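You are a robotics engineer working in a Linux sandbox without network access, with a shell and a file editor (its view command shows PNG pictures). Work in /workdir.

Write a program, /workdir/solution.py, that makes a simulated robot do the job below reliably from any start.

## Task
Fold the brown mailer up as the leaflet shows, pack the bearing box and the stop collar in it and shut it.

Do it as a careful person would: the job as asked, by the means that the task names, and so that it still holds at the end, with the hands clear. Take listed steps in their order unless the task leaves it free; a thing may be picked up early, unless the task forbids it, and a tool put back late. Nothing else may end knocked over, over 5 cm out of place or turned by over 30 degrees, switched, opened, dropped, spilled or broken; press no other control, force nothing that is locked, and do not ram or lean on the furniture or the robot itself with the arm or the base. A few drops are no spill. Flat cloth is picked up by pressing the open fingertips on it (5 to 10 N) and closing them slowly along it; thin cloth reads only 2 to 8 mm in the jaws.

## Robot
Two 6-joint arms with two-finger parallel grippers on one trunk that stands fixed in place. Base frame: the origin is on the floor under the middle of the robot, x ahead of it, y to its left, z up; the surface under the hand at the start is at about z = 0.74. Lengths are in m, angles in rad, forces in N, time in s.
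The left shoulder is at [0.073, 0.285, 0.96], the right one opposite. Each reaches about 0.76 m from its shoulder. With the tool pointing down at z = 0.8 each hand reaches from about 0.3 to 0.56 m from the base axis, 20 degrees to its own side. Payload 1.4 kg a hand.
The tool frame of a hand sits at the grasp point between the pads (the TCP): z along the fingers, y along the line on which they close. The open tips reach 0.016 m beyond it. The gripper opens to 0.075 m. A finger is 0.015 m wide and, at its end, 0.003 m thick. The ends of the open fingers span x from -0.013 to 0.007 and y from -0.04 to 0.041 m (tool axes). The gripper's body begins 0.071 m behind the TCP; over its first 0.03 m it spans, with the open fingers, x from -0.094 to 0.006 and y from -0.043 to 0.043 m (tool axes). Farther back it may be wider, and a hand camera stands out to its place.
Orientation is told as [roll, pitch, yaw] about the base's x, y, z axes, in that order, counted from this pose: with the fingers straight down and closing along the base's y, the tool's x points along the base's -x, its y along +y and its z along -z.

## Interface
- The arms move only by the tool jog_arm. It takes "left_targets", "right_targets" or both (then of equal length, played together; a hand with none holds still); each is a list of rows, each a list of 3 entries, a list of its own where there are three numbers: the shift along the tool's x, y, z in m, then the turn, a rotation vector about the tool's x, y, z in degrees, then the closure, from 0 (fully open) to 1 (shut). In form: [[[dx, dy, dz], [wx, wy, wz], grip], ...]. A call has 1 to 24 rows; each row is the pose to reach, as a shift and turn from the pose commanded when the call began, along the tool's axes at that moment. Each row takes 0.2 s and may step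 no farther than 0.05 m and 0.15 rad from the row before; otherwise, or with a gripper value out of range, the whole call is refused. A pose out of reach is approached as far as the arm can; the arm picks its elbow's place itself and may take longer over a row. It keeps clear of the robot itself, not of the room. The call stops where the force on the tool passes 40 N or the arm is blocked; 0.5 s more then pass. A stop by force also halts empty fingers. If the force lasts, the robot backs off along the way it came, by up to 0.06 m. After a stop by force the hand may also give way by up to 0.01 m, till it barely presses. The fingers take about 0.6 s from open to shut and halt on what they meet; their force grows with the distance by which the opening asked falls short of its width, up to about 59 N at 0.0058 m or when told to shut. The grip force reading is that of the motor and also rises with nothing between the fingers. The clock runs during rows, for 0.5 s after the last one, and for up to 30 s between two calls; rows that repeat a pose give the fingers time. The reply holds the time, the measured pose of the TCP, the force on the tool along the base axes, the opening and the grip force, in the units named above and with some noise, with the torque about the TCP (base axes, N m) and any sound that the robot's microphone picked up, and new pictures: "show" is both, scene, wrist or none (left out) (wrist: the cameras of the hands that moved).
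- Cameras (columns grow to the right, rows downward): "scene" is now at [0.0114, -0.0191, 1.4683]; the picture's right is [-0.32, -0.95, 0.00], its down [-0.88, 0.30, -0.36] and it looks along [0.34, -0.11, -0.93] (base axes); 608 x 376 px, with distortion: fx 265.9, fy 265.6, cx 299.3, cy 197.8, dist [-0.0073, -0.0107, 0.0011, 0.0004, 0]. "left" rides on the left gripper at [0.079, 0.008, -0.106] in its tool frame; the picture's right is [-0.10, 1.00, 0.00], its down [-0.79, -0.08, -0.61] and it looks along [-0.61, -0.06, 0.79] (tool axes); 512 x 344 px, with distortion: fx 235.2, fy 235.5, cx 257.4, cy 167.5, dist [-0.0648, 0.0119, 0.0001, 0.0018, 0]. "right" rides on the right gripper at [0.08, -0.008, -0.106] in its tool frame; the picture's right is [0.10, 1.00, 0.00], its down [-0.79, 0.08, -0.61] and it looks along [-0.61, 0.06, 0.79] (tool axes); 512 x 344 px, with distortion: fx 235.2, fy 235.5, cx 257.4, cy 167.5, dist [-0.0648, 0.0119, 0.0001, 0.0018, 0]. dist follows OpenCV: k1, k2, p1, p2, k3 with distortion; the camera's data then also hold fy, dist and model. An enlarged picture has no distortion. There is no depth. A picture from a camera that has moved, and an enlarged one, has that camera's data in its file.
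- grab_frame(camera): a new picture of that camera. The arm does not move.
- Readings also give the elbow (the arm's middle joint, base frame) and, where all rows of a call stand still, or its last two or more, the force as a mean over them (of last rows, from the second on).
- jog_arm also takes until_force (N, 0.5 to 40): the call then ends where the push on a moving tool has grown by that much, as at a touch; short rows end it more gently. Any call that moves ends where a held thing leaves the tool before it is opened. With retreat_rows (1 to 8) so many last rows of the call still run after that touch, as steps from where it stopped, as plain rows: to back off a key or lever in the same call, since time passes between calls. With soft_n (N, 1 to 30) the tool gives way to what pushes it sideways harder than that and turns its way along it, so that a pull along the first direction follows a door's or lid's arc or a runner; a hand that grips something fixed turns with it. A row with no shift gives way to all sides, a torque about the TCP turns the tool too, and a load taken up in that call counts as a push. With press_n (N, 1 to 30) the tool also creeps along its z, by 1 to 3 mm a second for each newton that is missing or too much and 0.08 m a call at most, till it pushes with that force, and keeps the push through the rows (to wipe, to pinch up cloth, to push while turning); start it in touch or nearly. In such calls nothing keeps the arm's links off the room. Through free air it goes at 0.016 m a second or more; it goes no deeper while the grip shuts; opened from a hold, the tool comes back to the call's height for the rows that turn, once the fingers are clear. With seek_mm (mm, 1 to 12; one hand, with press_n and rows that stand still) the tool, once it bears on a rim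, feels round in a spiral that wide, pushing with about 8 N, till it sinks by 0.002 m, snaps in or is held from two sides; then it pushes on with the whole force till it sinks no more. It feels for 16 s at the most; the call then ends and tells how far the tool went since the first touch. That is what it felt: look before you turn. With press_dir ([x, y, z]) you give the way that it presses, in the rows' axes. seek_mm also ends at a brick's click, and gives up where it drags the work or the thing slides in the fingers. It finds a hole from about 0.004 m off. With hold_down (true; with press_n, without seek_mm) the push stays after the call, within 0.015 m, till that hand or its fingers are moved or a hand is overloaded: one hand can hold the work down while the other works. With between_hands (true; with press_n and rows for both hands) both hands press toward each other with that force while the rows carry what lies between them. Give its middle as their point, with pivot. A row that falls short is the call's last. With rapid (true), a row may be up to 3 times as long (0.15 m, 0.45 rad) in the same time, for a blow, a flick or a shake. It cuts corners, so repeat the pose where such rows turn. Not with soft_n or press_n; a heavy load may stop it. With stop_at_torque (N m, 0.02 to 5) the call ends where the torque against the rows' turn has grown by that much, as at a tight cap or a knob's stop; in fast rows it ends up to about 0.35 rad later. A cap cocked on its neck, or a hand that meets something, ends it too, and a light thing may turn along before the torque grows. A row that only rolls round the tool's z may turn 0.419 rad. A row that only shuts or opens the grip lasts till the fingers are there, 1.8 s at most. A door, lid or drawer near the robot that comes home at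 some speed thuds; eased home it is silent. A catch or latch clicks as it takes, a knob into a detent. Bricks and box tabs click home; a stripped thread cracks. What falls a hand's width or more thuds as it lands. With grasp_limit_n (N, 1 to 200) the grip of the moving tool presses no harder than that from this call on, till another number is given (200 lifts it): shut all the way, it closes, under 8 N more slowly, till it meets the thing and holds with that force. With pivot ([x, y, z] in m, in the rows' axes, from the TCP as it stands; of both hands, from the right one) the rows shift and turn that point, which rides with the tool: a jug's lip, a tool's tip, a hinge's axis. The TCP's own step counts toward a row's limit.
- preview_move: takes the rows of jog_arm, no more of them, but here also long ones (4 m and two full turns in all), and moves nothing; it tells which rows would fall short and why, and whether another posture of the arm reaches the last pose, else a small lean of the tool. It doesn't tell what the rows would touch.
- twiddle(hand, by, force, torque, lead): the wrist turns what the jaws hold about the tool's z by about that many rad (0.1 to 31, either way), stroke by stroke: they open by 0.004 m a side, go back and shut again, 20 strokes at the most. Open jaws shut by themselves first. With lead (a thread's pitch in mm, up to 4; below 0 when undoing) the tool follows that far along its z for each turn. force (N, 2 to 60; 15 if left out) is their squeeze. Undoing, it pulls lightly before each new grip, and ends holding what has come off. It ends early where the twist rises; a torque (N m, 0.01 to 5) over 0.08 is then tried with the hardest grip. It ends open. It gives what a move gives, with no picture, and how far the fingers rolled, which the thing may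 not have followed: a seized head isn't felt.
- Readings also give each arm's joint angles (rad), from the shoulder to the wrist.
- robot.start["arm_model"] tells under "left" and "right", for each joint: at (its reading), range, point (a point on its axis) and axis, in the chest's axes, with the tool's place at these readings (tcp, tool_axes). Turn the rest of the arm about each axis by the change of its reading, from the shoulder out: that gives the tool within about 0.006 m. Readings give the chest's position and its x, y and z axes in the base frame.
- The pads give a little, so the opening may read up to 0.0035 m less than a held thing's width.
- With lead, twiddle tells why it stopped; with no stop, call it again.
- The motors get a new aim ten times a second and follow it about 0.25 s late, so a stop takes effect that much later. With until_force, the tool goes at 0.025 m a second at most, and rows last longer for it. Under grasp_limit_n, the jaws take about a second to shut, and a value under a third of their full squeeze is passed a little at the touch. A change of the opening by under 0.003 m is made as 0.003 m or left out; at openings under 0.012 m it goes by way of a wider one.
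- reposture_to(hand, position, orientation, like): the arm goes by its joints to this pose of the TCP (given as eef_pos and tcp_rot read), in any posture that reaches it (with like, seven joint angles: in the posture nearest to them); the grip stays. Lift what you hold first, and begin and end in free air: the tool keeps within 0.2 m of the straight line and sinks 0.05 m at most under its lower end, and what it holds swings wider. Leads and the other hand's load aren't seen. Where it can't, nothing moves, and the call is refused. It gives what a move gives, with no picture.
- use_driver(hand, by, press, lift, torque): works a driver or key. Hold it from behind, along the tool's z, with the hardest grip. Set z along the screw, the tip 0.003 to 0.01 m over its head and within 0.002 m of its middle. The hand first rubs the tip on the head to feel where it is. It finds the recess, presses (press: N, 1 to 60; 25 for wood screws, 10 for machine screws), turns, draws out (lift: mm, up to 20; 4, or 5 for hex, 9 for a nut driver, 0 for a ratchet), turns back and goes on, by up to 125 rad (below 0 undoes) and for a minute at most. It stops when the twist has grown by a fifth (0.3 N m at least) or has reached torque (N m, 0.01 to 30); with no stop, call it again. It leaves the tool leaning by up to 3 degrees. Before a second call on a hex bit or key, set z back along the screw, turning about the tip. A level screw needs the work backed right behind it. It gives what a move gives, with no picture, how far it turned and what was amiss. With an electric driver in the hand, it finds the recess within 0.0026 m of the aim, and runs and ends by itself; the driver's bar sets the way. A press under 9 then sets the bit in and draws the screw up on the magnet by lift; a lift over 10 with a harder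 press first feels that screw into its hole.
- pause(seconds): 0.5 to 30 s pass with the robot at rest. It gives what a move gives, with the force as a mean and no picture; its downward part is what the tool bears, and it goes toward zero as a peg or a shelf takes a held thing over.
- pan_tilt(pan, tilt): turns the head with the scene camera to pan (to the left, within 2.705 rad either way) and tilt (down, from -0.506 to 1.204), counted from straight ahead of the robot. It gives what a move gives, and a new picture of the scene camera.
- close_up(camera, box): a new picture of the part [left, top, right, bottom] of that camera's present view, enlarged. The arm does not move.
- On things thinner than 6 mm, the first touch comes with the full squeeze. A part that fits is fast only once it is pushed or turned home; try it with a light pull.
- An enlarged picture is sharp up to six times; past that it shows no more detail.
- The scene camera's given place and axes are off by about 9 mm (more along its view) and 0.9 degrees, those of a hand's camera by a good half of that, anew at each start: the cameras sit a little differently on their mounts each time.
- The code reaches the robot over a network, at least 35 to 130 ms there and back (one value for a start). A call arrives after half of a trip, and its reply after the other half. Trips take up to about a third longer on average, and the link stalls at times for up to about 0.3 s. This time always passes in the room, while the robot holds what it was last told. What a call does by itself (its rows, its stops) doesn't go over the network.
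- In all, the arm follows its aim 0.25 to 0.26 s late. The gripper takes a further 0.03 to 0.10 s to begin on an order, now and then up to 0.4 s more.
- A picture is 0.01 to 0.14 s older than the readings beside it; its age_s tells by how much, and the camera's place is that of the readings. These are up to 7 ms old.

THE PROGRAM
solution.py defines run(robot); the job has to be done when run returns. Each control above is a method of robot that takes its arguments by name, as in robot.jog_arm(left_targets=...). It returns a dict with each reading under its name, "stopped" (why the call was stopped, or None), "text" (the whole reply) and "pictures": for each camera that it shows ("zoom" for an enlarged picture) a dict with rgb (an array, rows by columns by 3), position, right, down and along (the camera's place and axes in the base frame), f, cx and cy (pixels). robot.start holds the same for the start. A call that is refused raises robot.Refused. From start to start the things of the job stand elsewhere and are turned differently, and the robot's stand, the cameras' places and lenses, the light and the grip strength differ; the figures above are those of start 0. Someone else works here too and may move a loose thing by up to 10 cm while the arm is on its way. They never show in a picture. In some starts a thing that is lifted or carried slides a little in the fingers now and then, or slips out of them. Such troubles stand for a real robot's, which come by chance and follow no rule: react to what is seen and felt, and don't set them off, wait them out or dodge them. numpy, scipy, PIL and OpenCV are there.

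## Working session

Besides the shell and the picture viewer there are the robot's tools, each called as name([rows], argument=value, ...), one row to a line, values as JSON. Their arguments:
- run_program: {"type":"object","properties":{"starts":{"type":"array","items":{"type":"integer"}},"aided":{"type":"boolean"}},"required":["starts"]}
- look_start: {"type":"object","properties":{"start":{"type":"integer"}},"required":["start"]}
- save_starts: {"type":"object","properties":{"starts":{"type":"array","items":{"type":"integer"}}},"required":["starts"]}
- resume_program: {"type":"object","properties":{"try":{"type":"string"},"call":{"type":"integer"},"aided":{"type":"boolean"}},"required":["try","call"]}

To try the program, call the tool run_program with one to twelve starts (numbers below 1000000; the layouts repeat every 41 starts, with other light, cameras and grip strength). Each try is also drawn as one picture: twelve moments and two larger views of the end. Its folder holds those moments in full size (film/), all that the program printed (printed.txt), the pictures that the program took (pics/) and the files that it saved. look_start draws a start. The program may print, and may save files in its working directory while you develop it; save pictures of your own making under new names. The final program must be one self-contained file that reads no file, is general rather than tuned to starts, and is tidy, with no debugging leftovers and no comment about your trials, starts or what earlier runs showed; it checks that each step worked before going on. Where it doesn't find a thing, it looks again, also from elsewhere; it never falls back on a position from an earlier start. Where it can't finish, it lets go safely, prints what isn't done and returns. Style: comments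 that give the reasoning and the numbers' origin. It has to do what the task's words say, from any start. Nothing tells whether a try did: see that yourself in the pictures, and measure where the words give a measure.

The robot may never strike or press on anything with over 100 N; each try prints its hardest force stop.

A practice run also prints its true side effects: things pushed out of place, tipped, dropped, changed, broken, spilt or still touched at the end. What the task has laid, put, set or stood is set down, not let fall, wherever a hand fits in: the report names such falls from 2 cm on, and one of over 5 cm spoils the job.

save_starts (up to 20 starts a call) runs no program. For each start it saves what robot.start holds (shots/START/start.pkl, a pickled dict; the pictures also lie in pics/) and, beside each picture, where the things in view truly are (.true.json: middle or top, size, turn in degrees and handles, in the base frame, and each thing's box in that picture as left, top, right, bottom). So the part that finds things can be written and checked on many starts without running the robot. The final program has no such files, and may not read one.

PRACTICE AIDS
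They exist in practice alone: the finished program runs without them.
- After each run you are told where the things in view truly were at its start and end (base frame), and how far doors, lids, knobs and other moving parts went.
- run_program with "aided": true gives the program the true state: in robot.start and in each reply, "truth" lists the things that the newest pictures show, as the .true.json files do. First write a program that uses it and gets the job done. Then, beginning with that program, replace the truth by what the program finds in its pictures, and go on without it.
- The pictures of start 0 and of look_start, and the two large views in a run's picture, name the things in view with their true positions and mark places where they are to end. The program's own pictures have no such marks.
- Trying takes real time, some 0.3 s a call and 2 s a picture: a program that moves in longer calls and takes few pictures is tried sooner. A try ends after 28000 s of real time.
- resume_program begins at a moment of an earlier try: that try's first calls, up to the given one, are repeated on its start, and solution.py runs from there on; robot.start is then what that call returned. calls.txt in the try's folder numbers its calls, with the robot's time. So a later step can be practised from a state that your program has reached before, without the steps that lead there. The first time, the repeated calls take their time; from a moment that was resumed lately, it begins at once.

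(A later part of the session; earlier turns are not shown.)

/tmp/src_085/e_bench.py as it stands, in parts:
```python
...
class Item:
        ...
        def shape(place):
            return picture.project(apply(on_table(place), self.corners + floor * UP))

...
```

```bash
cd /workdir; cat src/h_fold.py src/l_run.py
```

```text
from g_job import *  #DEV


class Folder(Job):
    def on(self, name, x, y, z=0, **angles):
        """A point of a panel's flat outline in the mailer frame, and the way that folds the panel."""
        T = panel_poses({**self.angles, **{n.replace('_', ' '): a for n, a in angles.items()}})[name]
        return apply(T, (x, y, z)), T[:3, 2]

    def bend(self, hand, path, start, end, force, most, stride=14):
        rig, angles = self.rig, np.arange(start - 20, end + 20.0)
        track, reached = np.array([path(a).point for a in angles]), start
        for _ in range(30):
            way = path(min(reached + stride, end + 4))
            rig.go({hand: way.but(force=force * way.force)}, step=14, settle=1)
            tip = rig.point(hand)
            reached = angles[np.linalg.norm(track - tip, axis=1).argmin()]
            self.st(f'bend {reached:.0f} f{force:.1f}', hand)
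            force = max(force + 0.14 * (way.point - tip) @ way.force, 0)
            if reached >= end - 3 or force > most:
                break
        return reached

    def ease(self, hand, path, start, end):
        self.rig.go({hand: [path(a).but(force=0) for a in np.linspace(start, end, 7)[1:]]}, step=14)

    def crease(self, hand, s):
        rig, force, first = self.rig, 7, None
        for _ in range(10):
            _, y, z = self.tip(hand)
            fold = angle(z, s * y - WALL_Y)
            push = turn(2, self.place[2]) @ unit(vec(0, -s * sin(fold), cos(fold)) - 0.5 * UP)
            rig.go({hand: rig.here(hand, force * push)}, step=6, settle=2)
            _, y, z = self.tip(hand)
            fold = angle(z, s * y - WALL_Y)
            first = first or fold
            self.st(f'crease {force:.0f} {fold:.1f} {fold + (141 - first) / 2:.1f}', hand)
            if fold + (141 - first) / 2 > 156:
                break
            force = min(max(force + 2, 9 - rig.load(hand) @ push) if fold < first + 9 else force + 2, 36)
        return push

    def behind_lid(self, hand, lid=4):
        def path(fold):
            x, y, *lean, drag = between(
                fold + lid - 4, (0, 15, 35, 60, 80, 100, 112, 124, 135, 137),
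                (68, 68, 68, 68, 68, 68, 64, 54, 42, 42), (186, 186, 186, 186, 186, 186, 186, 150, 106, 106),
                (60, 70, 72, 68, 58, 46, 40, 30, 24, 24), (-10, -10, -10, 0, 8, 14, 10, 12, 16, 16),
                (0, 0, 0, 0, 0, 0, 10, 35, 62, 62), (0, 0, 0, 0.4, 0.4, 0.4, 0.6, 0.6, 0.6, 0))
            point, push = self.on('lid', x, y, -4, back=fold, lid=lid)
            return self.way(hand, point, lean, 0, 0, unit(push - drag * vec(0, cos(fold), sin(fold))))
        return path

    def lift_back(self, hand):
        rig, other, path = self.rig, OTHER[hand], self.behind_lid(hand)
        self.peel(hand, (134.5, 186), 0, 32, 25)
        rig.go({hand: self.way(hand, (160, 186, 70), (50, -10, 0))})
        self.hold(other, (20, -14), (30, -16, 90), 0, 24)
        rig.go({hand: [self.way(hand, (x, 186, z), (lean, -10, 0), 0, 0, (-push, 0, 0.7 * push)) for x, z, lean, push in
                       ((150, 20, 55, 0), (145, 2, 55, 0), (118, 2, 55, 0), (92, 3, 57, 1.5), (66, 8, 60, 2))]}, step=15)
        self.st('under', hand)
        reached = self.bend(hand, path, 8, 100, 2, 6)
        self.ease(hand, path, reached, 34)
        self.let_go(other, (130, -20, 110))
        self.let_go(hand, (110, 0, 10))
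        self.angles.update({'back': 44, hand + ' wing': 20})

    def astride_front(self, hand, x):
        def path(fold):
            lean = np.interp(fold, (20, 60, 110, 160), (28, 32, 25, 15))
            edge, push = self.on('front', x, -119, -CARD / 2, front=fold)
            along = vec(0, sin(lean), -cos(lean)) if fold < 90 - lean else vec(0, cos(fold), -sin(fold))
            width = np.interp(fold, (90, 120), (50, 30))
            return self.way(hand, edge + 11 * along, (np.interp(fold, (10, 50), (5, 18)), -lean, 90), width, 1, push)
        return path

    def lift_front(self, hand):
        rig, other, path = self.rig, OTHER[hand], self.astride_front(hand, 55)
        if self.angles.get('front', 0) < 9:
            self.peel(hand, (55, -119), -90, 33, -18)
        rig.go({hand: self.way(hand, (55, -135, 70), (5, -28, 90), 50, 1)})
        self.hold(other, (55, -2), (28, 0, 90), 55, 28)
        rig.go({hand: [self.way(hand, p, (5, -28, 90), 50, 1) for p in ((55, -130, 3), (55, -116, 3))]}, step=25)
        self.st('under', hand)
        reached = self.bend(hand, path, 8, 76, 3, 9)
        self.ease(hand, path, reached, 20)
        self.let_go(other, (110, 0, 90))
        self.let_go(hand, (0, -20, 70))
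        self.angles['front'] = 35

    def fold_back(self, hand):
        rig, other, path = self.rig, OTHER[hand], self.behind_lid(hand)
        self.hold(other, (168, 0), (40, 0, 90), OPENING, 30)
        rig.go({hand: [self.way(hand, (180, 40, 110), (40, -10, 40)), self.way(hand, (160, 165, 70), (66, -25, 0)),
                       path(36).but(force=0)]})
        self.bend(hand, path, 44, 134, 0.5, 6, 12)
        self.crease(hand, 1)
        rig.go({hand: rig.here(hand, -20 * UP)}, step=12, settle=1)
        self.st('pinned', hand)

        def under_tuck(fold, x=58):
            point, closing = self.on('tuck', x, 255, 16, back=161, lid=-fold)
            return self.way(other, point, between(fold, (15, 58), (70, 64), (-13, -38), (0, -35)), 0, 0, -closing)
        self.let_go(other, (20, 0, 45))
        self.st('let go', hand)
        rig.go({other: [under_tuck(-3, 170).but(force=0), under_tuck(-3).but(force=0)]})
        self.st('under')
        reached = self.bend(other, under_tuck, -3, 60, 1.5, 7)
        self.st('opened')
        self.ease(other, under_tuck, reached, 15)
        self.let_go(other, (110, -10, 10))
        self.hold(other, (168, 0), (40, 0, 90), OPENING, 30, height=90)
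        rig.go({hand: rig.here(hand, -4 * UP)}, step=8)
        self.angles['lid'] = -25
        self.ease(hand, self.behind_lid(hand, -26), 152, 82)
        self.let_go(hand, (100, -5, 10))
        self.let_go(other, (30, -10, 60))
        self.angles.update({'back': 92, 'left back ear': -38, 'right back ear': -38})

    def fold_front(self, hand):
        rig, other, path = self.rig, OTHER[hand], self.astride_front(hand, -35)
        self.hold(other, (168, 0), (40, 0, 90), OPENING, 30, height=90)
        rig.go({hand: [path(20).but(force=0).raised(70), path(20).but(force=0)]}, step=25)
        self.bend(hand, path, 30, 138, 1, 8)
        push = self.crease(hand, -1)
        rig.go({hand: rig.here(hand, 5 * push)}, step=8)
        self.ease(hand, path, 136, 78)
        self.let_go(hand)
        self.let_go(other)
        self.angles.update({'front': 92, 'left front ear': -38, 'right front ear': -38})

    def ear(self, hand, wall):
        s, knots = (-1 if wall == 'front' else 1), (0, 30, 60, 90, 120, 145, 165)
        leans = (((53, 48, 42, 40, 38, 35, 35), (-22, -26, -24, -12, -3, 4, 6), (-25, -35, -50, -65, -72, -75, -75)) if s < 0 else
                 ((58, 58, 57, 50, 40, 30, 22), (-12, -12, -13, -20, -30, -37, -39), (-12, -10, -15, -30, -45, -58, -68)))

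        def path(fold, x=130, z=-4):
            y, lift = between(fold, knots, (70, 72, 80, 86, 80, 74, 70), (0.4, 0.7, 0.5, 0, 0, 0, 0))
            point, push = self.on(f'right {wall} ear', x, y * s, z, **{f'right_{wall}_ear': fold})
            return self.way(hand, point, between(fold, knots, *leans), 0, 0, unit(push + (s < 0) * lift * UP))
        self.rig.go({hand: [self.way(hand, point, between(0, knots, *leans)) 
                            for point in ((205, 40 * s, 45), (180, 112 * s, 22), (110, 112 * s, 17))]})
        self.rig.go({hand: [path(-62, 122).but(force=0), path(-15).but(force=path(-15).force)]}, step=15)
        self.st('behind', hand)
        reached = self.bend(hand, path, -15, 155 if s < 0 else 164, 1.5, 4, stride=24)
        left = min(reached - 20, 75)
        self.ease(hand, path, reached, left)
        self.rig.go({hand: [path(left, 135, -16).but(force=0), path(left, 135, -30).but(force=0).raised(70)]}, step=25)
        self.angles[f'{hand} {wall} ear'] = 85 if reached > 145 else 10
        self.st('free', hand)

    def stand_wall(self, hand, wall):
        """Takes a wall by one of its ears and tips it in until the ear stands on the base.

        Folding the ears leaves the walls leaning out by up to 8 degrees, and a crease's friction
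        keeps them so. The ears' top edges are then too high for the side walls to roll over."""
        rig, s = self.rig, (-1 if wall == 'front' else 1)
        start, bent = 80, np.clip(self.angles[f'{hand} {wall} ear'], 70, 95)

        def astride(fold, down=0):
            point, _ = self.on(f'right {wall} ear', 120, 99 * s, **{wall: fold, f'right_{wall}_ear': bent})
            lean = (28 if s > 0 else 6) + s * (fold - 90)
            return self.way(hand, point, attitude_of(turn(0, lean) @ attitude(0, 0, s * (90 - bent))), 34, 0, -down * UP)
        above = astride(start).but(astride(start).point - 55 * astride(start).pose[:3, 2])
        rig.go({hand: above})
        rig.go({hand: astride(start)}, step=15, settle=1)
        rig.gripping.add(hand)
        rig.go({hand: astride(start)}, settle=4, grasp_limit_n=15)
        self.st('ear held', hand)
        rig.go({hand: [astride(88, 2), astride(97, 4)]}, step=5, settle=2)
        self.st('stood', hand)
        rig.gripping.discard(hand)
        rig.go({hand: rig.here(hand)}, settle=3, grasp_limit_n=200)
        rig.go({hand: above}, step=25)
        self.angles[wall] = 90

    def stand_walls(self, hand):
        for wall in ('back', 'front'):
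            self.stand_wall(hand, wall)

    def astride(self, hand, point, tilt, lean, width, force=(0, 0, 0)):
        """The jaws across a side wall, tilted outward and leant toward the front; point is the inner tip."""
        return self.way(hand, point, attitude_of(turn(1, tilt) @ turn(0, lean) @ attitude(0, 0, 0)), width, 1, force)

    def raising(self, hand):
        def path(fold):
            curl, tilt, depth, lean, width = between(fold, (0, 20, 45, 95), (10, 24, 24, 24), (52, 52, 50, 42), (8, 10, 13, 22),
                                                     (8, 12, 18, 20), (0, 0, 0, 56))
            edge, push = self.on('right inner', 223, -8, -CARD / 2 - 2, right_outer=fold, right_top=curl / 3, right_inner=2 * curl / 3)
            slope = max(fold + curl, 90 - tilt)
            return self.astride(hand, edge - depth * vec(cos(slope), 0, sin(slope)), tilt, lean, width, push)
        return path

    def rolling(self, hand):
        def path(curl):
            outer, inner, tilt, y, lean, back = between(
                curl, (25, 60, 90, 120, 150, 180), (96, 98, 92, 90, 90, 90), (16, 38, 52, 66, 78, 90), (42, 36, 25, 14, 5, 0),
                (-8, -14, -20, -20, -20, -20), (20, 23, 26, 26, 26, 26), (108, 100, 96, 96, 95.5, 95))
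            point, push = self.on('right inner', 201, y, -CARD / 2 - 1, right_outer=outer, right_top=curl - inner, right_inner=inner)
            return self.astride(hand, point, tilt, lean, min((back - point[0]) / cos(tilt), OPENING), push)
        return path

    def catch_side(self, hand):
        """Takes a side wall that has sprung open again between the jaws and stands it up."""
        rig, start = self.rig, self.angles[f'{hand} outer']

        def path(fold, out=0):
            point, push = self.on('right outer', SIDE_X + 42, -20, -3 - out, right_outer=fold)
            tilt = 112 - fold
            return self.astride(hand, point - 62 * vec(cos(tilt), 0, -sin(tilt)), tilt, 22, 62, push)
        outside = path(start, 8).but(force=0)
        rig.go({hand: outside.but(outside.point - 70 * outside.pose[:3, 2])})
        self.hold(OTHER[hand], (35, 6), (26, -6, 88), 0, 22, height=100)
        rig.go({hand: outside}, step=20)
        self.bend(hand, path, start, 92, 1, 5)

    def raise_side(self, hand):
        rig, other = self.rig, OTHER[hand]
        self.peel(hand, (226, -28), 0, 32, 24, 68)
        outside = self.astride(hand, (238, -8, 2), 52, 8, 0)
        rig.go({hand: outside.raised(60)})
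        self.hold(other, (35, 6), (26, -6, 88), 0, 22, height=100)
        rig.go({hand: [outside.raised(15), outside, self.astride(hand, (211, -8, 2), 52, 8, 0)]}, step=20)
        self.st('under', hand)
        self.bend(hand, self.raising(hand), 0, 95, 1.2, 5)

    def roll_side(self, hand, start):
        self.rig.clicks = 0
        self.bend(hand, self.rolling(hand), start, 128, 1.5, 9)
        self.rig.go({hand: [self.astride(hand, (66, -18, 30), 5, 24, 31, (1.5, 0, -2)),
                            self.astride(hand, (68, -16, 9), 0, 22, 30, (1.5, 0, -2))]}, step=8, settle=1)
        self.st('low', hand)

    def seat(self, hand):
        rig = self.rig

        def across(z, width=14):
            return self.way(hand, (90, -16, z), attitude_of(turn(0, 22) @ attitude(0, 0, 0)), width)
        rig.gripping.add(hand)
        for squeeze in (30, 45):
            rig.go({hand: across(10, 11)}, step=6, settle=5, grasp_limit_n=squeeze)
            self.st(f'shut {squeeze}', hand)
            if rig.width(hand) < 11.5:
                break
        rig.gripping.discard(hand)
        rig.go({hand: across(10)}, settle=3)
        rig.go({hand: across(26)}, settle=1, step=10)
        rig.gripping.add(hand)
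        rig.go({hand: across(26)}, settle=5, grasp_limit_n=6)
        press, top = unit(0.6 * rig.way[hand].pose[:3, 2] - UP), rig.point(hand)[2]
        for force in (12, 19, 26, 33):
            rig.go({hand: rig.here(hand, force * press, 0)}, step=6, settle=2)
            self.st(f'push {force} clicks {rig.clicks}', hand)
            if rig.point(hand)[2] < top - 8:
                break
        here = rig.here(hand)
        rig.go({hand: here}, step=6)
        rig.gripping.discard(hand)
        rig.go({hand: here.but(width=30)}, settle=2, grasp_limit_n=200)
        self.let_go(hand, (0, -30, 90))

    def press_home(self, hand):
        rig = self.rig
        if self.angles[f'{hand} outer'] < 75:
            self.side_wall(hand)
        elif self.tries:
            way = self.astride(hand, (72, -16, 10), 0, 22, 32)
            rig.go({hand: way.but(way.point - 85 * way.pose[:3, 2])})
            rig.go({hand: way}, step=15, settle=1)
            self.seat(hand)
        self.touch(hand, self.way(hand, (89, -10, 67), (0, -8, 90)), 35)
        for force in (25, 34):
            rig.go({hand: rig.here(hand, -force * UP)}, step=8, settle=2)
            self.st(f'top clicks {rig.clicks}', hand)
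            if rig.clicks >= 2:
                break
        self.let_go(hand)

    def ear_in(self, hand, wall):
        self.hold(OTHER[hand], (176, -10), (36, 0, 90), 72, 31, height=60)
        self.ear(hand, wall)
        self.let_go(OTHER[hand], (50, 0, 80))

    def side_wall(self, hand):
        sprung = self.angles.get(f'{hand} outer', 0) > 30
        if sprung:
            if self.angles.get(f'{OTHER[hand]} outer', 0) < 30:
                self.stand_walls(OTHER[hand])
            self.catch_side(hand)
        else:
            self.raise_side(hand)
        self.roll_side(hand, 85 if sprung else 25)
        self.seat(hand)
        self.let_go(OTHER[hand], (20, -10, 100))
        self.angles.update({f'{hand} {name}': 90 for name in ('outer', 'top', 'inner', 'back ear', 'front ear')}, back=89, front=89)
from k_goods import *  #DEV


# ---------------------------------------------------------------- the whole job

def steps_for(worker):
    """The leaflet's steps in order; the goods go in before the first wing is folded."""
    other = OTHER[worker]
    return [('lift_back', worker), ('lift_front', worker), ('fold_back', worker), ('fold_front', worker),
            ('ear_in', worker, 'back'), ('ear_in', other, 'back'), ('ear_in', worker, 'front'), ('ear_in', other, 'front'),
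            ('stand_walls', other), ('side_wall', other), ('press_home', other), ('side_wall', worker), ('press_home', worker),
            ('reach_in',), ('fold_wing', other), ('fold_wing', worker), ('shut', worker)]


def aims(name, hand, wall=None):
    """The folds that are measured after a step, with the range in which each has to stand."""
    return {'lift_back': {'back': (33, 120)},
            'lift_front': {'front': (22, 120), 'back': (30, 120)},
            'fold_back': {'back': (84, 115), 'lid': (-45, -8), 'front': (15, 120)},
            'fold_front': {'front': (84, 115), 'back': (80, 115), 'lid': (-45, 0)},
            'ear_in': {f'{hand} {wall} ear': (50, 120), 'front': (70, 115), 'back': (70, 115)},
            'stand_walls': {'back': (85, 115)},
            'press_home': {f'{hand} outer': (78, 102)},
            'side_wall': {f'{hand} outer': (78, 102), 'lid': (-45, 20)},
            'fold_wing': {f'{hand} wing': (80, 120), 'lid': (-45, 20), 'tuck': (-30, 120)},
            'shut': {'lid': (85, 105), 'tuck': (75, 120)}}[name]


class Foreman(Packer):
    """Plans where each step is done, has it done, and checks it before the next."""

    def plan(self, worker):
        """Goes through the job in thought: (rating, scripts, outlines of the ground that it takes up)."""
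        scripts, states = [], [{}]
        for step in steps_for(worker):
            scripts.append(Script(self, step, states[-1]))
            states.append(scripts[-1].angles)
        place, done, rating, ground = self.place, 0, 0, []
        while done < len(scripts):
            goal, room, count = self.choose_place(scripts[done:], place)
            strokes = self.plan_strokes(place, states[done], goal) if 'right outer' not in states[done] else []
            if 'right outer' not in states[done]:
                rating -= max(remoteness(strokes[-1][0][-1] if strokes else place, goal) - 10, 0)
            log('plan', worker, scripts[done].step, goal, round(room), count, len(strokes))
            for path, grips in strokes:
                for frame, spot in zip(on_table(path), path):
                    ground += low_card(spot, states[done])
                    ground += [apply(frame, block((-25, 25), (-25, 25), (0,))[[0, 1, 3, 2]] + (*grip[:2], 0)) for grip in grips.values()]
            for script in scripts[done:done + count]:
                if script.step[0] not in ('reach_in', 'fold_wing', 'shut'):
                    ground += script.low_parts(goal)
            rating += min(room, 15) - 20 - 3 * max(-room, 0)
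            place, done = goal, done + count
        return rating, scripts, ground

    def clear_ground(self, ground):
        """Parks the goods where neither blank nor hands will touch them."""
        grid = self.rig.bench.grid
        distance = grid.distance(grid.fill(ground))
        for item in self.items:
            for tries in range(6):
                if grid.lookup(distance, item.place) > 45 and self.packing_hand(item)[0] > 5:
                    break
                spot = self.free_spot(item, lambda points: grid.lookup(distance, points))
                log('park', item.name, item.place, spot, grid.lookup(distance, spot))
                if np.linalg.norm(spot - item.place[:2]) < 20:
                    break
                if not self.attempt(self.park, item, spot):
                    self.attempt(self.find, item)
            else:
                raise Failed(f'the {item.name} could not be moved out of the way')

    def make_room(self, scripts, wanted=ROOMY - 6):
        """Moves the mailer unless the next step has room where it is."""
        goal = None
        for _ in range(10):
            room = scripts[0].room(self.rig, self.place[None])[0]
            if room > wanted and (goal is None or remoteness(self.place, goal) < 25):
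                break
            if goal is None:
                goal, best, _ = self.choose_place(scripts, self.place)
            log('make room', round(room), goal, round(best))
            if room > best - 6 and remoteness(self.place, goal) < 25:
                break
            if any(self.angles.get(f'{hand} outer', 0) > 45 for hand in SIDE):
                self.attempt(self.drag, goal)
            elif stroke := self.plan_stroke(self.place, self.angles, goal, [item.place for item in self.items]):
                self.attempt(self.slide, *stroke)
            elif len(scripts) > 1:      # no slide leads there, so a place for the next step alone must do
                goal, scripts = None, scripts[:1]
            else:
                break
            self.locate()
        log('room', scripts[0].step, round(room))
        if room < -12:
            raise Failed('there is no room on the bench for the next fold')

    def fold(self, scripts):
        """Has the next step done, up to four times, until the folds stand as they should."""
        name, *arguments = scripts[0].step
        ranges = aims(name, *arguments)
        for tries in range(4):
            self.tries = tries
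            if tries:
                self.make_room(scripts[:1], 26)
            else:
                self.make_room(scripts)
            self.save(f'before {name}')  #DEV
            before = self.place
            self.attempt(getattr(self, name), *arguments)
            self.locate(*ranges)
            # A front ear stands against card in the picture. One that jams shoves the mailer along instead.
            jammed = name == 'ear_in' and remoteness(self.place, before) > 16 and tries < 2
            loose = name == 'press_home' and not self.rig.clicks
            if not jammed and not loose and all(low <= self.angles[fold] <= high for fold, (low, high) in ranges.items()):
                log('DONE', scripts[0].step, {k: round(self.angles[k]) for k in ranges}, self.true())
                return
            log('NOT DONE', scripts[0].step, {k: round(self.angles[k]) for k in ranges}, self.true())
            for hand in SIDE:       # a side wall that has not caught unrolls as it falls back
                if (outer := self.angles.get(f'{hand} outer', 0)) < 75:
                    self.angles[f'{hand} top'], self.angles[f'{hand} inner'] = (47, 65) if outer > 30 else (0, 0)
        raise Failed(f'the step {name} did not succeed')

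    def pack(self, item, scripts):
        grid = self.rig.bench.grid
        for _ in range(8):
            ground = grid.distance(grid.fill(footprint(self.place, {})))
            if self.packing_hand(item)[0] > -5:
                self.make_room(scripts)
                self.attempt(self.stow, item)
            elif max(self.access(item).values()) > -8:
                self.attempt(self.park, item, self.free_spot(item, lambda points: grid.lookup(ground, points) - 30))
            else:
                self.attempt(self.drag, self.place + (*(50 * unit((self.place - item.place)[:2])), 0))
            self.locate()
            if self.packed(item):
                return
            self.attempt(self.find, item)
        raise Failed(f'the {item.name} could not be packed')

    def prepare(self):
        self.survey()
        for item in self.items:
            if not self.see(item, self.rig.overview):
                self.find(item)
        self.attempt(self.rest)
        self.map_reach()
        _, self.scripts, ground = max((self.plan(worker) for worker in ('right', 'left')), key=lambda plan: plan[0])
        self.clear_ground(ground)
        self.locate()

    def work(self, first=0):
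        for k in range(first, len(self.scripts)):
            self.k = k  #DEV
            if self.scripts[k].step[0] == 'reach_in':
                self.make_room(self.scripts[k:])
                self.save('before pack')  #DEV
                for item in self.items:
                    self.pack(item, self.scripts[k:])
            else:
                self.fold(self.scripts[k:])
```

```bash
cd /workdir; cat src/i_shut.py src/k_goods.py; ls runs/087_start55/pics | head -80
```

```text
from h_fold import *  #DEV


def facing(back, jaw):
    """Lean and roll of a hand whose wrist lies toward back and whose finger 1 lies toward jaw."""
    z = -unit(back)
    y = unit(jaw - (jaw @ z) * z)
    return attitude_of(np.column_stack([np.cross(y, z), y, z]))


class Shutter(Folder):
    def on_wall(self, hand):
        way = self.way(hand, (91, -22, WALL + CARD), (30, -8, 0))
        self.rig.go({hand: way.but(way.point - 60 * way.pose[:3, 2])})
        self.touch(hand, way, 12)
        self.rig.go({hand: self.rig.here(hand, 26 * unit(0.4 * way.pose[:3, 2] - UP))}, step=14, settle=1)
        self.st('on wall', hand)

    def at_tuck(self, hand, lid, fold, slant, width=20, back=0, shift=0):
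        T = panel_poses({**self.angles, 'lid': lid, 'tuck': fold})['tuck']
        wrist = vec(sin(slant), cos(slant), 0)
        lean = facing(T[:3, :3] @ wrist, T[:3, 2])
        return self.way(hand, apply(T, (35, TUCK_Y + 21, shift) + back * wrist), lean, width)

    def take_tuck(self, hand, tilt, slant, squeeze):
        rig, lid = self.rig, self.angles['lid'] - 4
        fold = max(tilt - lid, self.angles.get('tuck', 0))
        shift = -0.3 * (fold - self.angles.get('tuck', 0))
        rig.go({hand: [self.at_tuck(hand, lid, fold + 20, slant, OPENING, 110, shift - 16),
                       self.at_tuck(hand, lid, fold, slant, OPENING, 70, shift)]})
        rig.go({hand: [self.at_tuck(hand, lid, fold, slant, OPENING, 0, shift), self.at_tuck(hand, lid, fold, slant, 45, 0, -2)]}, step=15)
        rig.gripping.add(hand)
        rig.go({hand: rig.way[hand]}, settle=4, grasp_limit_n=squeeze)
        self.st('gripped', hand)
        self.angles['lid'] = lid
        return lid

    def leave_tuck(self, hand):
        rig = self.rig
        rig.go({hand: rig.here(hand)}, step=10)
        rig.gripping.discard(hand)
        here = rig.here(hand).but(width=60)
        rig.go({hand: here}, settle=3, grasp_limit_n=200)
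        rig.go({hand: here.but(here.point - 75 * here.pose[:3, 2])}, step=25)

    def fold_wing(self, hand):
        self.take_tuck(OTHER[hand], 2, 58, 45)
        self.crease_wing(hand)
        self.leave_tuck(OTHER[hand])

    def bend_tuck(self, hand):
        lid = self.take_tuck(hand, 19, 35, 30)
        self.rig.go({hand: self.at_tuck(hand, min(lid, -25), 106, 35)}, step=15, settle=1)
        self.st('bent', hand)
        self.rig.go({hand: self.at_tuck(hand, lid, 58, 35)}, step=15)
        self.leave_tuck(hand)
        self.angles['tuck'] = 56

    def crease_wing(self, hand, gap=14):
        rig, R = self.rig, turn(0, max(self.angles['back'] + self.angles['lid'] + 2, 71))
        lean = facing(R @ (cos(28), sin(28), 0), -R[:, 2])

        def path(fold, out=38, off=3):
            point, push = self.on('right wing', WING_X + out, LID_Y + 66, -off, right_wing=fold)
            return self.way(hand, point, lean, np.interp(fold, (15, 70, 110, 140), (0, 62, 62, 44)), -1, push)
        rig.go({hand: [path(0, 90, -20).but(force=0), path(0, 80, 12).but(force=0)]})
        rig.go({hand: path(0, 38, 12).but(force=0)}, step=20)
        self.st('behind', hand)
        self.bend(hand, path, 0, 138, 0.8, 7, stride=18)
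        rig.go({hand: path(162).but(force=2 * path(162).force, width=36)}, step=8, settle=1)
        self.st('deep', hand)
        middle = Way.of(rig.way[hand].pose, 36)
        rig.go({hand: middle.but(width=gap)}, settle=3)
        self.st('pinched', hand)
        rig.go({hand: middle.but(width=70)}, settle=3)
        rig.go({hand: [path(110).but(force=0), path(80, 38, 12).but(force=0), path(80, 38, 50).but(force=0)]}, step=15)
        self.angles[hand + ' wing'] = 90

    def lower_lid(self, hand):
        rig, start = self.rig, self.angles['lid']

        def path(lid, off=4, x=64):
            point, push = self.on('lid', x, LID_Y + 85, -off, lid=lid)
            return self.way(hand, point, (np.interp(lid, (10, 70), (52, 30)), -7, 0), 0, 0, push)
        rig.go({hand: [path(start, -30, 150).but(force=0), path(start, 26, 110).but(force=0), path(start, 26).but(force=0)]}, step=30)
        reached = self.bend(hand, path, start, 78, 0.8, 6, stride=18)
        self.ease(hand, path, reached, 25)
        self.let_go(hand, (60, 0, 50))
        self.angles['lid'] = 40

    def tuck_in(self, hand):
        rig, start = self.rig, self.angles['lid']

        def finger(lid, fold, off=2.5):
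            point, push = self.on('tuck', -12, TUCK_Y + 38, -off, lid=lid, tuck=fold)
            return self.way(hand, point, (26, -24, 90), 56, 1, push)

        def path(fold):
            return finger(np.interp(fold, (56, 112), (start, 53)), fold)
        rig.go({hand: [finger(start, 56, 70).but(force=0), finger(start, 56, 14).but(force=0)]}, step=30)
        self.bend(hand, path, 56, 110, 0.5, 7, stride=15)
        force = rig.way[hand].force
        for lid in (55, 60, 65, 70, 71, 71):
            way = finger(lid, 114)
            force = force + 0.14 * (way.point - rig.point(hand))
            rig.go({hand: way.but(force=force)}, step=5, settle=1)
            self.st(f'enter {lid} {force.round(1)}', hand)
        rig.go({hand: rig.here(hand, force - 3 * UP, -way.offset[1])}, step=5, settle=1)
        self.st('rear', hand)

        def presser(lid, force):
            point, push = self.on('lid', -12, LID_Y + 58, -2.5, lid=lid)
            return self.way(hand, point, (18, 0, 90), OPENING, -1, force * push)
        for lid, force in ((78, 6), (91, 9), (91, 16)):
            rig.go({hand: presser(lid, force)}, step=7, settle=1)
            self.st(f'lid {lid} clicks {rig.clicks}', hand)
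        self.let_go(hand)
        self.angles.update(lid=90, tuck=90)

    def shut(self, hand):
        self.on_wall(OTHER[hand])
        for action, fold, least in ((self.bend_tuck, 'tuck', 40), (self.lower_lid, 'lid', 25)):
            if self.angles.get(fold, 0) < least:
                action(hand)
                self.rest(hand)
                self.locate('lid', 'tuck')
                if self.angles[fold] < least:
                    raise Missed(f'the {fold} has sprung back')
        self.tuck_in(hand)
        self.let_go(OTHER[hand], (40, 0, 60))
from j_move import *  #DEV


# ---------------------------------------------------------------- handling the goods

def holding(spot, roll, pitch, floor=0):
    """Level jaws round a thing at spot, the hand pitched toward its camera, the tips 4 mm off the floor."""
    lean = (pitch * sin(roll), -pitch * cos(roll), roll)
    way = Way.at((*spot[:2], AHEAD), (0, 0, floor + 4 + 6 * abs(sin(pitch))), lean, OPENING)
    return way.but(way.point - 8 * way.pose[:3, 2] / way.pose[2, 2] * (1, 1, 0))    # the pads bear 8 mm up


class Packer(Mover):
    """Moves the goods out of the way, and later into the tray."""

    def card_gap(self, ways):
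        """How far the open hand stays from the standing card at these waypoints."""
        card = np.vstack([apply(on_table(self.place) @ T, FACES[name]) for name, T in panel_poses(self.angles).items()])
        card = np.vstack([card[card[:, 2] > TABLE + 10], (0, 0, 0)])
        points = np.vstack([apply(inverse(way.pose), card) for way in ways])
        return min(box_gap(points, solid).min() for solid in hand_solids(OPENING))

    def grasp(self, hand, spot, rolls, pitch):
        """The best way to hold a thing at spot with one of these rolls: (merit, roll)."""
        def merit(roll):
            ways = [holding(spot, roll, pitch).raised(height) for height in (0, 30, 60)]
            passing = [self.resting(hand).toward(ways[-1], share) for share in (0.4, 0.6, 0.8)]
            room = min(self.rig.room_along(hand, ways), self.card_gap(ways + passing) - 12, 40)
            return room - 0.2 * abs(pitch) - 0.05 * abs(roll)
        return max((merit(roll), roll) for roll in wrap(rolls))

    def access(self, item):
        """The merit of taking the item where it lies, for each hand and pitch."""
        return {(hand, pitch): self.grasp(hand, item.place, item.rolls(), pitch)[0]
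                for hand in SIDE for pitch in (0, 20, -20, 35, -35)}

    def pick(self, item, hand, pitch):
        """Takes the item after a close look from above it; tells whether it is in the jaws."""
        rig, aimed = self.rig, item.place
        merit, roll = self.grasp(hand, aimed, item.rolls(), pitch)
        log('grasp', item.name, hand, aimed, roll, pitch, round(merit), rig.truth.get(item.name, {}).get('centre'))
        rig.go({hand: holding(aimed, roll, pitch).raised(60)}, settle=1)
        if not self.see(item, rig.hand_picture(hand), aimed):
            self.rest(hand)
            self.find(item)
            self.rest()
            return False
        change = item.place - aimed
        skew = 0 if item.round else (change[2] + 45) % 90 - 45
        if np.linalg.norm(change[:2]) > 15 or abs(skew) > 8:
            return False
        way = holding(item.place, roll + skew, pitch)
        rig.go({hand: [way.raised(30), way]}, step=15, settle=1)
        self.st('down', hand)
        rig.gripping.add(hand)
        rig.go({hand: way}, settle=4, grasp_limit_n=item.squeeze)
        self.st('grip', hand)
        if not self.holds(item, hand):
            self.release(hand, OPENING, way.raised(60))
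        return hand in rig.gripping

    def holds(self, item, hand):
        """The pads give, so the opening reads up to 3.5 mm less than the item's width."""
        return abs(self.rig.width(hand) - item.width + 1.5) < 4

    def release(self, hand, width, away):
        rig = self.rig
        rig.gripping.discard(hand)
        rig.go({hand: [rig.here(hand).but(width=width)] * 3 + [away.but(width=width)]}, step=20, grasp_limit_n=200)

    def set_down(self, item, hand, goal):
        self.rig.go({hand: goal.raised(12)}, step=15)
        self.st('carried', hand)
        if not self.holds(item, hand):
            raise Missed(f'the {item.name} has slipped out')
        self.rig.go({hand: goal.raised(-4)}, step=6, settle=1)
        self.st('set', hand)

    def free_spot(self, item, busy):
        """The nearest spot off the busy ground that is well on the bench, in plain view and in easy reach."""
        bench, points = self.rig.bench, self.spots.points
        stretch = np.hypot(points[:, 0] - 60, abs(points[:, 1]) - 300)
        wants = [busy(points) - 60, bench.margin(points) - 70, points[:, 0] - 320, 500 - stretch,
                 bench.leaflet_gap(np.column_stack([points, np.full(len(points), TABLE)])) - 100]
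        wants += [np.linalg.norm(points - other.place[:2], axis=1) - 150 for other in self.items if other is not item]
        return points[np.argmax(np.minimum(wants, 0).sum(0) - 0.1 * np.linalg.norm(points - item.place[:2], axis=1))]

    def carrying_height(self, item, spot):
        """Just clear of the bench, where a slip does no harm, unless the other item lies in the way."""
        line = np.linspace(item.place[:2], spot[:2], 30)
        gap = min(np.linalg.norm(line - other.place[:2], axis=1).min() for other in self.items if other is not item)
        return 14 if gap > 90 else 36

    def park(self, item, spot):
        rig, rolls = self.rig, np.arange(-90, 91, 30)
        choices, at_item = zip(*self.access(item).items())
        # A spot beyond the reach of the hand that gets at the item takes a stop between the arms.
        for spot in (spot, vec(self.place[0], 0)):
            merits = np.minimum(at_item, [self.grasp(hand, spot, rolls, pitch)[0] for hand, pitch in choices])
            if merits.max() > min(0, max(at_item) - 5):
                break
        if merits.max() < -10:
            raise Failed(f'no hand can get at the {item.name}')
        hand, pitch = choices[merits.argmax()]
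        if self.pick(item, hand, pitch):
            goal = holding(spot, self.grasp(hand, spot, rolls, pitch)[1], pitch)
            height = self.carrying_height(item, spot)
            rig.go({hand: [rig.way[hand].raised(height), goal.raised(height)]}, step=20)
            self.set_down(item, hand, goal)
            self.release(hand, OPENING, goal.raised(60))
            item.place = vec(*spot, 0)
            if not self.see(item, rig.hand_picture(hand), spot):
                self.rest(hand)
                self.find(item)
        self.rest(hand)

    def berthing(self, item, hand):
        """The waypoints over the tray and in it by which a hand sets the item into its own half."""
        aside, roll, pitch = item.berth
        berth = vec(-SIDE[hand] * aside, 0, 0)
        # If the other item has come to lie in that half of the tray, this one is set on top of it.
        floor = CARD + sum(other.height for other in self.items
                           if other.inside is not None and np.linalg.norm(other.inside - berth[:2]) < 49)
        goal = holding(apply(on_table(self.place), berth), self.place[2] - AHEAD - SIDE[hand] * roll, pitch, floor)
        return goal.but(goal.point + 90 * (UP + 0.4 * (goal.pose[:3, 2] / goal.pose[2, 2] - UP))), goal

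    def reach_in(self):
        """The hands' part in packing. It is only rehearsed, to choose the tray's place for it."""
        for item in self.items:
            self.rig.go({hand: list(self.berthing(item, hand)) for hand in SIDE})

    def packing_hand(self, item):
        """The hand that gets best at the item, pitched as the tray needs it: (merit, hand)."""
        return max((self.grasp(hand, item.place, item.rolls(), item.berth[2])[0], hand) for hand in SIDE)

    def carrying(self, item, hand):
        """The path to over the tray. It stays low, where a slip does no harm, until it is beside the tray."""
        way, (over, goal) = self.rig.way[hand], self.berthing(item, hand)
        side = np.sign(apply(inverse(on_table(self.place)), way.point)[0])

        def by(spot):
            beside = way.but(vec(*spot[:2], way.point[2])).raised(self.carrying_height(item, spot))
            turned = goal.but(beside.point)
            return [way.raised(beside.point[2] - way.point[2]), beside, turned, turned.toward(goal, 0.25).raised(80), over]

        def merit(path):
            ways = [a.toward(b, share) for a, b in zip(path, path[1:]) for share in (0, 0.25, 0.5, 0.75)]
            length = np.linalg.norm(np.diff([way.point for way in path], axis=0), axis=1).sum()
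            return min(self.rig.room_along(hand, ways), self.card_gap(ways) - 5, 20) - 0.02 * length
        spots = apply(on_table(self.place), block((250 * side, 300 * side), (-45, -15, 20, 55), (0,)))
        path = max(map(by, (way.point, *spots)), key=merit)
        log('carry', path[1].point, round(merit(path)))
        return path

    def stow(self, item):
        hand = self.packing_hand(item)[1]
        over, goal = self.berthing(item, hand)
        if self.pick(item, hand, item.berth[2]):
            self.rig.go({hand: self.carrying(item, hand)}, step=30, settle=1)
            self.st('over', hand)
            self.set_down(item, hand, goal)
            self.release(hand, item.width + 7, over)
        self.rest(hand)

    def packed(self, item):
        """Looks into the tray for the item."""
        picture = self.rig.close_up(apply(on_table(self.place), block((-110, 110), (-70, 70), (0, WALL))))
        spot = item.place if self.see(item, picture, self.place, CARD) else item.spot(picture, self.rig.bench, self.place)
        if spot is not None:
            x, y, _ = apply(inverse(on_table(self.place)), (*spot[:2], 0))
            log('packed?', item.name, round(x), round(y), self.rig.truth.get(item.name, {}).get('centre'))
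            if abs(x) < 75 and abs(y) < 50:
                item.place, item.inside = vec(*spot[:2], 0), vec(x, y)
        return item.inside is not None
000_left.json
000_left.png
000_right.json
000_right.png
000_scene.json
000_scene.png
002_scene.json
002_scene.png
003_zoom.json
003_zoom.png
006_left.json
006_left.png
008_left.json
008_left.png
011_left.json
011_left.png
013_left.json
013_left.png
017_right.json
017_right.png
020_right.json
020_right.png
022_right.json
022_right.png
025_right.json
025_right.png
030_scene.json
030_scene.png
031_zoom.json
031_zoom.png
032_zoom.json
032_zoom.png
033_zoom.json
033_zoom.png
038_left.json
038_left.png
047_left.json
047_left.png
051_right.json
051_right.png
055_scene.json
055_scene.png
056_zoom.json
056_zoom.png
062_right.json
062_right.png
071_right.json
071_right.png
074_zoom.json
074_zoom.png
085_zoom.json
085_zoom.png
096_zoom.json
096_zoom.png
129_zoom.json
129_zoom.png
141_zoom.json
141_zoom.png
170_zoom.json
170_zoom.png
210_zoom.json
210_zoom.png
238_zoom.json
238_zoom.png
258_zoom.json
258_zoom.png
266_zoom.json
266_zoom.png
286_zoom.json
286_zoom.png
304_zoom.json
304_zoom.png
323_zoom.json
323_zoom.png
338_zoom.json
338_zoom.png
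386_zoom.json
386_zoom.png
393_zoom.json
393_zoom.png
```

```bash
cd /workdir; cat src/e_bench.py; grep -n -iE 'grasp|item|fit|miss' runs/087_start55/log.txt | tail -32 | cut -c1-170; ls runs/087_start55/pics | grep png | tail -30 | tr '\n' ' '
```

```text
from e_calib import *  #DEV


# ---------------------------------------------------------------- the bench and the goods

def opened(mask, size):
    return cv2.morphologyEx(mask.astype(np.uint8), cv2.MORPH_OPEN, np.ones((size, size), np.uint8))


def largest_hull(mask, whole=False):
    """The convex hull of the largest patch of a mask, or of the whole of it, as a mask."""
    hull = np.zeros(mask.shape, np.uint8)
    patches, _ = cv2.findContours(mask, cv2.RETR_EXTERNAL, cv2.CHAIN_APPROX_SIMPLE)
    if patches:
        cv2.fillConvexPoly(hull, cv2.convexHull(np.vstack(patches) if whole else max(patches, key=cv2.contourArea)), 1)
    return hull


class Bench:
    """Where the bench top ends and where the leaflet stands on it.

    The top is the large dark patch round the blank. Floor and wall are over twice as bright,
    and the leaflet, which stands within the top's outline, is four times as bright."""

    def __init__(self, picture, place):
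        self.grid = Grid((0, -900), (1100, 900), 4)
        rgb, seen = picture.from_above(self.grid, 0)
        blank = self.grid.distance(self.grid.fill(footprint(place, {})))
        light = rgb.sum(-1) / np.median(rgb.sum(-1)[seen & (blank > 20) & (blank < 80)])
        slope = np.hypot(*np.gradient(np.log(cv2.GaussianBlur(light, (0, 0), 1) + 0.05)))
        even = seen & (light < 1.7) & (slope < 0.045)       # floor in shadow is dark too, but beyond a step
        top = largest_hull(opened(even | (blank < 20), 13))         # legs and rails are under 52 mm thick
        top = largest_hull(top & (even | (blank < 0)), True)
        self.inside = -self.grid.distance(top)
        leaflet = largest_hull(opened(seen & (light > 2.8) & (blank > 8) & (self.inside > 8), 3))
        self.behind_leaflet = leaflet > 0
        self.find_foot(self.grid.points[self.behind_leaflet.ravel()])

    def find_foot(self, cells):
        """The leaflet's foot is the long side of its patch that lies nearest to the robot."""
        self.foot = None
        if len(cells) > 100:
            corners = cv2.approxPolyDP(cv2.convexHull(cells.astype(np.float32)), 14, True)[:, 0].astype(float)
            sides = [(a, b) for a, b in zip(corners, np.roll(corners, -1, 0)) if np.linalg.norm(a - b) > 250]
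            self.foot = min(sides, key=lambda side: np.linalg.norm(side[0] + side[1]), default=None)

    def margin(self, points):
        """How far points lie inside the bench top's outline."""
        return self.grid.lookup(self.inside, points)

    def leaflet_gap(self, points):
        """How far points stay from the leaflet, a board that leans back by 30 degrees from its foot."""
        if self.foot is None:
            return np.full(points.shape[:-1], 99.0)
        a, b = self.foot
        along = unit(b - a)
        front = vec(along[1], -along[0]) * np.sign(along[0] * a[1] - along[1] * a[0])
        offset = points[..., :2] - (a + b) / 2
        return np.maximum(offset @ front * cos(30) + (points[..., 2] - TABLE) * sin(30),
                          abs(offset @ along) - np.linalg.norm(b - a) / 2)


class Item:
    """One of the two goods: its shape, its tint in a picture and where it was last seen."""

    def __init__(self, name, rim, height, tint, squeeze, berth):
        self.name, self.tint, self.squeeze, self.berth = name, tint, squeeze, berth
        self.corners = np.array([(x, y, z) for x, y in rim for z in (0, height)], float)
        self.height, self.width = height, 2 * self.corners[:, 0].max()
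        self.round = len(rim) > 4
        self.place = self.inside = None

    def rolls(self):
        """Rolls of the hand at which the jaws are square to the item's sides."""
        return np.arange(0, 360, 15) if self.round else np.arange(0, 360, 90) + self.place[2] + 90

    def tinted(self, rgb):
        """Half the item's own warmth keeps clear of both card and bench."""
        return warmth(rgb) / self.tint > 0.55

    def spot(self, picture, bench, around=None, reach=130):
        """Rough place of the patch that has the item's tint and about its size, or None."""
        grid = Grid((100, -700), (800, 700), 3) if around is None else Grid(around[:2] - reach, around[:2] + reach, 2)
        rgb, seen = picture.from_above(grid, 0.7 * self.height)
        likely = ~bench.grid.lookup(bench.behind_leaflet, grid.points) & (bench.margin(grid.points) > -70)
        mask = opened(self.tinted(rgb) & seen & likely.reshape(grid.shape), 2)
        _, _, boxes, middles = cv2.connectedComponentsWithStats(cv2.dilate(mask, np.ones((3, 3), np.uint8)))
        fitting = [(box[4], k) for k, box in enumerate(boxes) if k and
                   box[4] * grid.step ** 2 > 300 and max(box[2:4]) * grid.step < 2 * self.width]
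        return grid.point(middles[max(fitting)[1]][::-1]) if fitting else None

    def fit(self, picture, spot, floor=0):
        """Exact place of the item near spot, or None if the patch there has not its outline.

        The patch's extent in 36 directions is compared with that of the item's shape; directions
        in which the robot or the picture's edge cuts it off are left out."""
        def shape(place):
            return picture.project(apply(on_table(place), self.corners + floor * UP))

        near = np.zeros(picture.size, np.uint8)
        region = picture.project(block((-60, 60), (-60, 60), (0, self.height)) + (*spot[:2], TABLE))
        cv2.fillConvexPoly(near, cv2.convexHull(region.astype(np.int32)), 1)
        rgb = cv2.GaussianBlur(picture.rgb, (0, 0), 1)
        own = self.tinted(rgb) & (near > 0) & (picture.hidden == 0)
        if own.sum() < 40:
            return None
        if not self.round:      # its shadow is bluish too, but faintly; half of its top is a white label
            blue = rgb[..., 2] - rgb[..., 0]
            own &= blue > 0.25 * np.percentile(blue[own], 90)
            white = (rgb.min(-1) > 0.7 * np.percentile(rgb[own][:, 2], 75)) & (warmth(rgb) < 0.07)
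            own |= white & (near > 0) & (picture.hidden == 0)
        own = cv2.morphologyEx(opened(own, 2), cv2.MORPH_CLOSE, np.ones((5, 5), np.uint8))
        pixels = np.argwhere(largest_hull(own))[:, ::-1].astype(float)
        if len(pixels) < 40:
            return None
        ways = np.array([(cos(a), sin(a)) for a in range(0, 360, 10)])
        extent, ends = (pixels @ ways.T).max(0), pixels[(pixels @ ways.T).argmax(0)]
        free = np.all([picture.lookup(picture.hidden, ends + 3 * way, 1) == 0 for way in ways[::4]], 0)
        if free.sum() < 14:
            return None
        scale = np.ptp(shape((*spot[:2], 0)) @ ways.T, axis=0).min() / self.width      # pixels to the mm

        def misfit(place):
            return ((shape(place) @ ways.T).max(0) - extent)[free] / scale

        best = min((least_squares(misfit, (*spot[:2], yaw), loss='soft_l1', max_nfev=25)
                    for yaw in ((0,) if self.round else (0, 30, 60))), key=lambda result: result.cost)
        miss = np.percentile(abs(best.fun), 80)
        log('  item', self.name, best.x.round(1), 'miss', round(miss, 1), free.sum())  #DEV
        return best.x if miss < 2 + 1.5 / scale else None


def goods():
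    """Sizes as measured in pictures. The carton is gripped gently, the heavy brass ring firmly."""
    return [Item('bearing box', [(27, 27), (-27, 27), (-27, -27), (27, -27)], 18, -0.33, 14, (25, 0, 20)),
            Item('stop collar', arc(0, 0, 22, 0, 345, 24), 17, 0.45, 25, (42, 90, 0))]
342:  item stop collar [ 342.4 -358.6   -2.4] miss 1.7 36
344:  item stop collar [ 342.4 -358.4    2.8] miss 1.7 36
346:grasp stop collar right [ 342.42 -358.38    2.85] 0 0 40 [0.345, -0.362, 0.748]
347:  item stop collar [ 342.2 -359.8  -21. ] miss 3.6 36
348:  item stop collar [ 342.4 -358.6    2.8] miss 1.7 36
350:  item stop collar [ 342.4 -358.4  -12.2] miss 1.8 36
352:grasp stop collar right [ 342.41 -358.39  -12.15] 0 0 40 [0.345, -0.362, 0.748]
353:  item stop collar [ 341.7 -360.1  -36.5] miss 3.4 36
354:  item stop collar [ 342.4 -358.6    7.3] miss 1.7 36
356:  item stop collar [ 342.4 -358.4   -3.3] miss 1.8 36
358:grasp stop collar right [ 342.4  -358.39   -3.34] 0 0 40 [0.345, -0.362, 0.748]
359:  item stop collar [ 342.  -359.7  -11.8] miss 3.4 36
360:  item stop collar [ 342.4 -358.4  -27.2] miss 1.8 36
362:  item stop collar [ 342.4 -358.4   -2.4] miss 1.7 36
364:grasp stop collar right [ 342.42 -358.39   -2.39] 0 0 40 [0.345, -0.362, 0.748]
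365:  item stop collar [ 340.9 -360.3  -41.2] miss 3.5 36
366:  item stop collar [ 342.4 -358.4   -7.7] miss 1.7 36
368:  item stop collar [ 342.4 -358.4    2.8] miss 1.7 36
370:grasp stop collar right [ 342.42 -358.4     2.85] 0 0 40 [0.345, -0.362, 0.748]
371:  item stop collar [ 341.9 -360.1  -21.2] miss 3.5 36
372:  item stop collar [ 342.4 -358.4    2.8] miss 1.8 36
374:  item stop collar [ 342.4 -358.4    2.8] miss 1.8 36
376:grasp stop collar right [ 342.39 -358.38    2.85] 0 0 40 [0.345, -0.362, 0.748]
377:  item stop collar [ 342.2 -360.3  -11.9] miss 3.5 36
378:  item stop collar [ 342.4 -358.6    2.8] miss 2.0 36
380:  item stop collar [ 342.4 -358.4    2.8] miss 1.7 36
382:grasp stop collar right [ 342.43 -358.41    2.85] 0 0 40 [0.345, -0.362, 0.748]
383:  item stop collar [ 342.2 -360.   -36.1] miss 3.7 36
384:  item stop collar [ 342.4 -358.4   -2.4] miss 1.8 36
386:  item stop collar [ 342.4 -358.5  -12.2] miss 1.7 36
392:    self.pack(item, self.scripts[k:])
395:    raise Failed(f'the {item.name} could not be packed')
523_zoom.png 526_right.png 529_scene.png 530_zoom.png 534_zoom.png 535_zoom.png 537_scene.png 538_zoom.png 541_right.png 544_scene.png 545_zoom.png 549_zoom.png 550_zoom.png 552_scene.png 553_zoom.png 556_right.png 559_scene.png 560_zoom.png 564_zoom.png 565_zoom.png 567_scene.png 568_zoom.png 571_right.png 574_scene.png 575_zoom.png 579_zoom.png 580_zoom.png 582_scene.png 583_zoom.png 585_scene.png 
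```

```bash
cd /workdir; python - <<'E'
import cv2,numpy as np
a=cv2.imread('runs/087_start55/pics/541_right.png'); b=cv2.imread('runs/087_start55/pics/538_zoom.png')
a=cv2.resize(a,None,fx=1.6,fy=1.6); b=cv2.resize(b,(int(b.shape[1]*a.shape[0]/b.shape[0]),a.shape[0]))
cv2.imwrite('v/m.png',np.hstack([a,b]))
E
```

```text
(no output)
```

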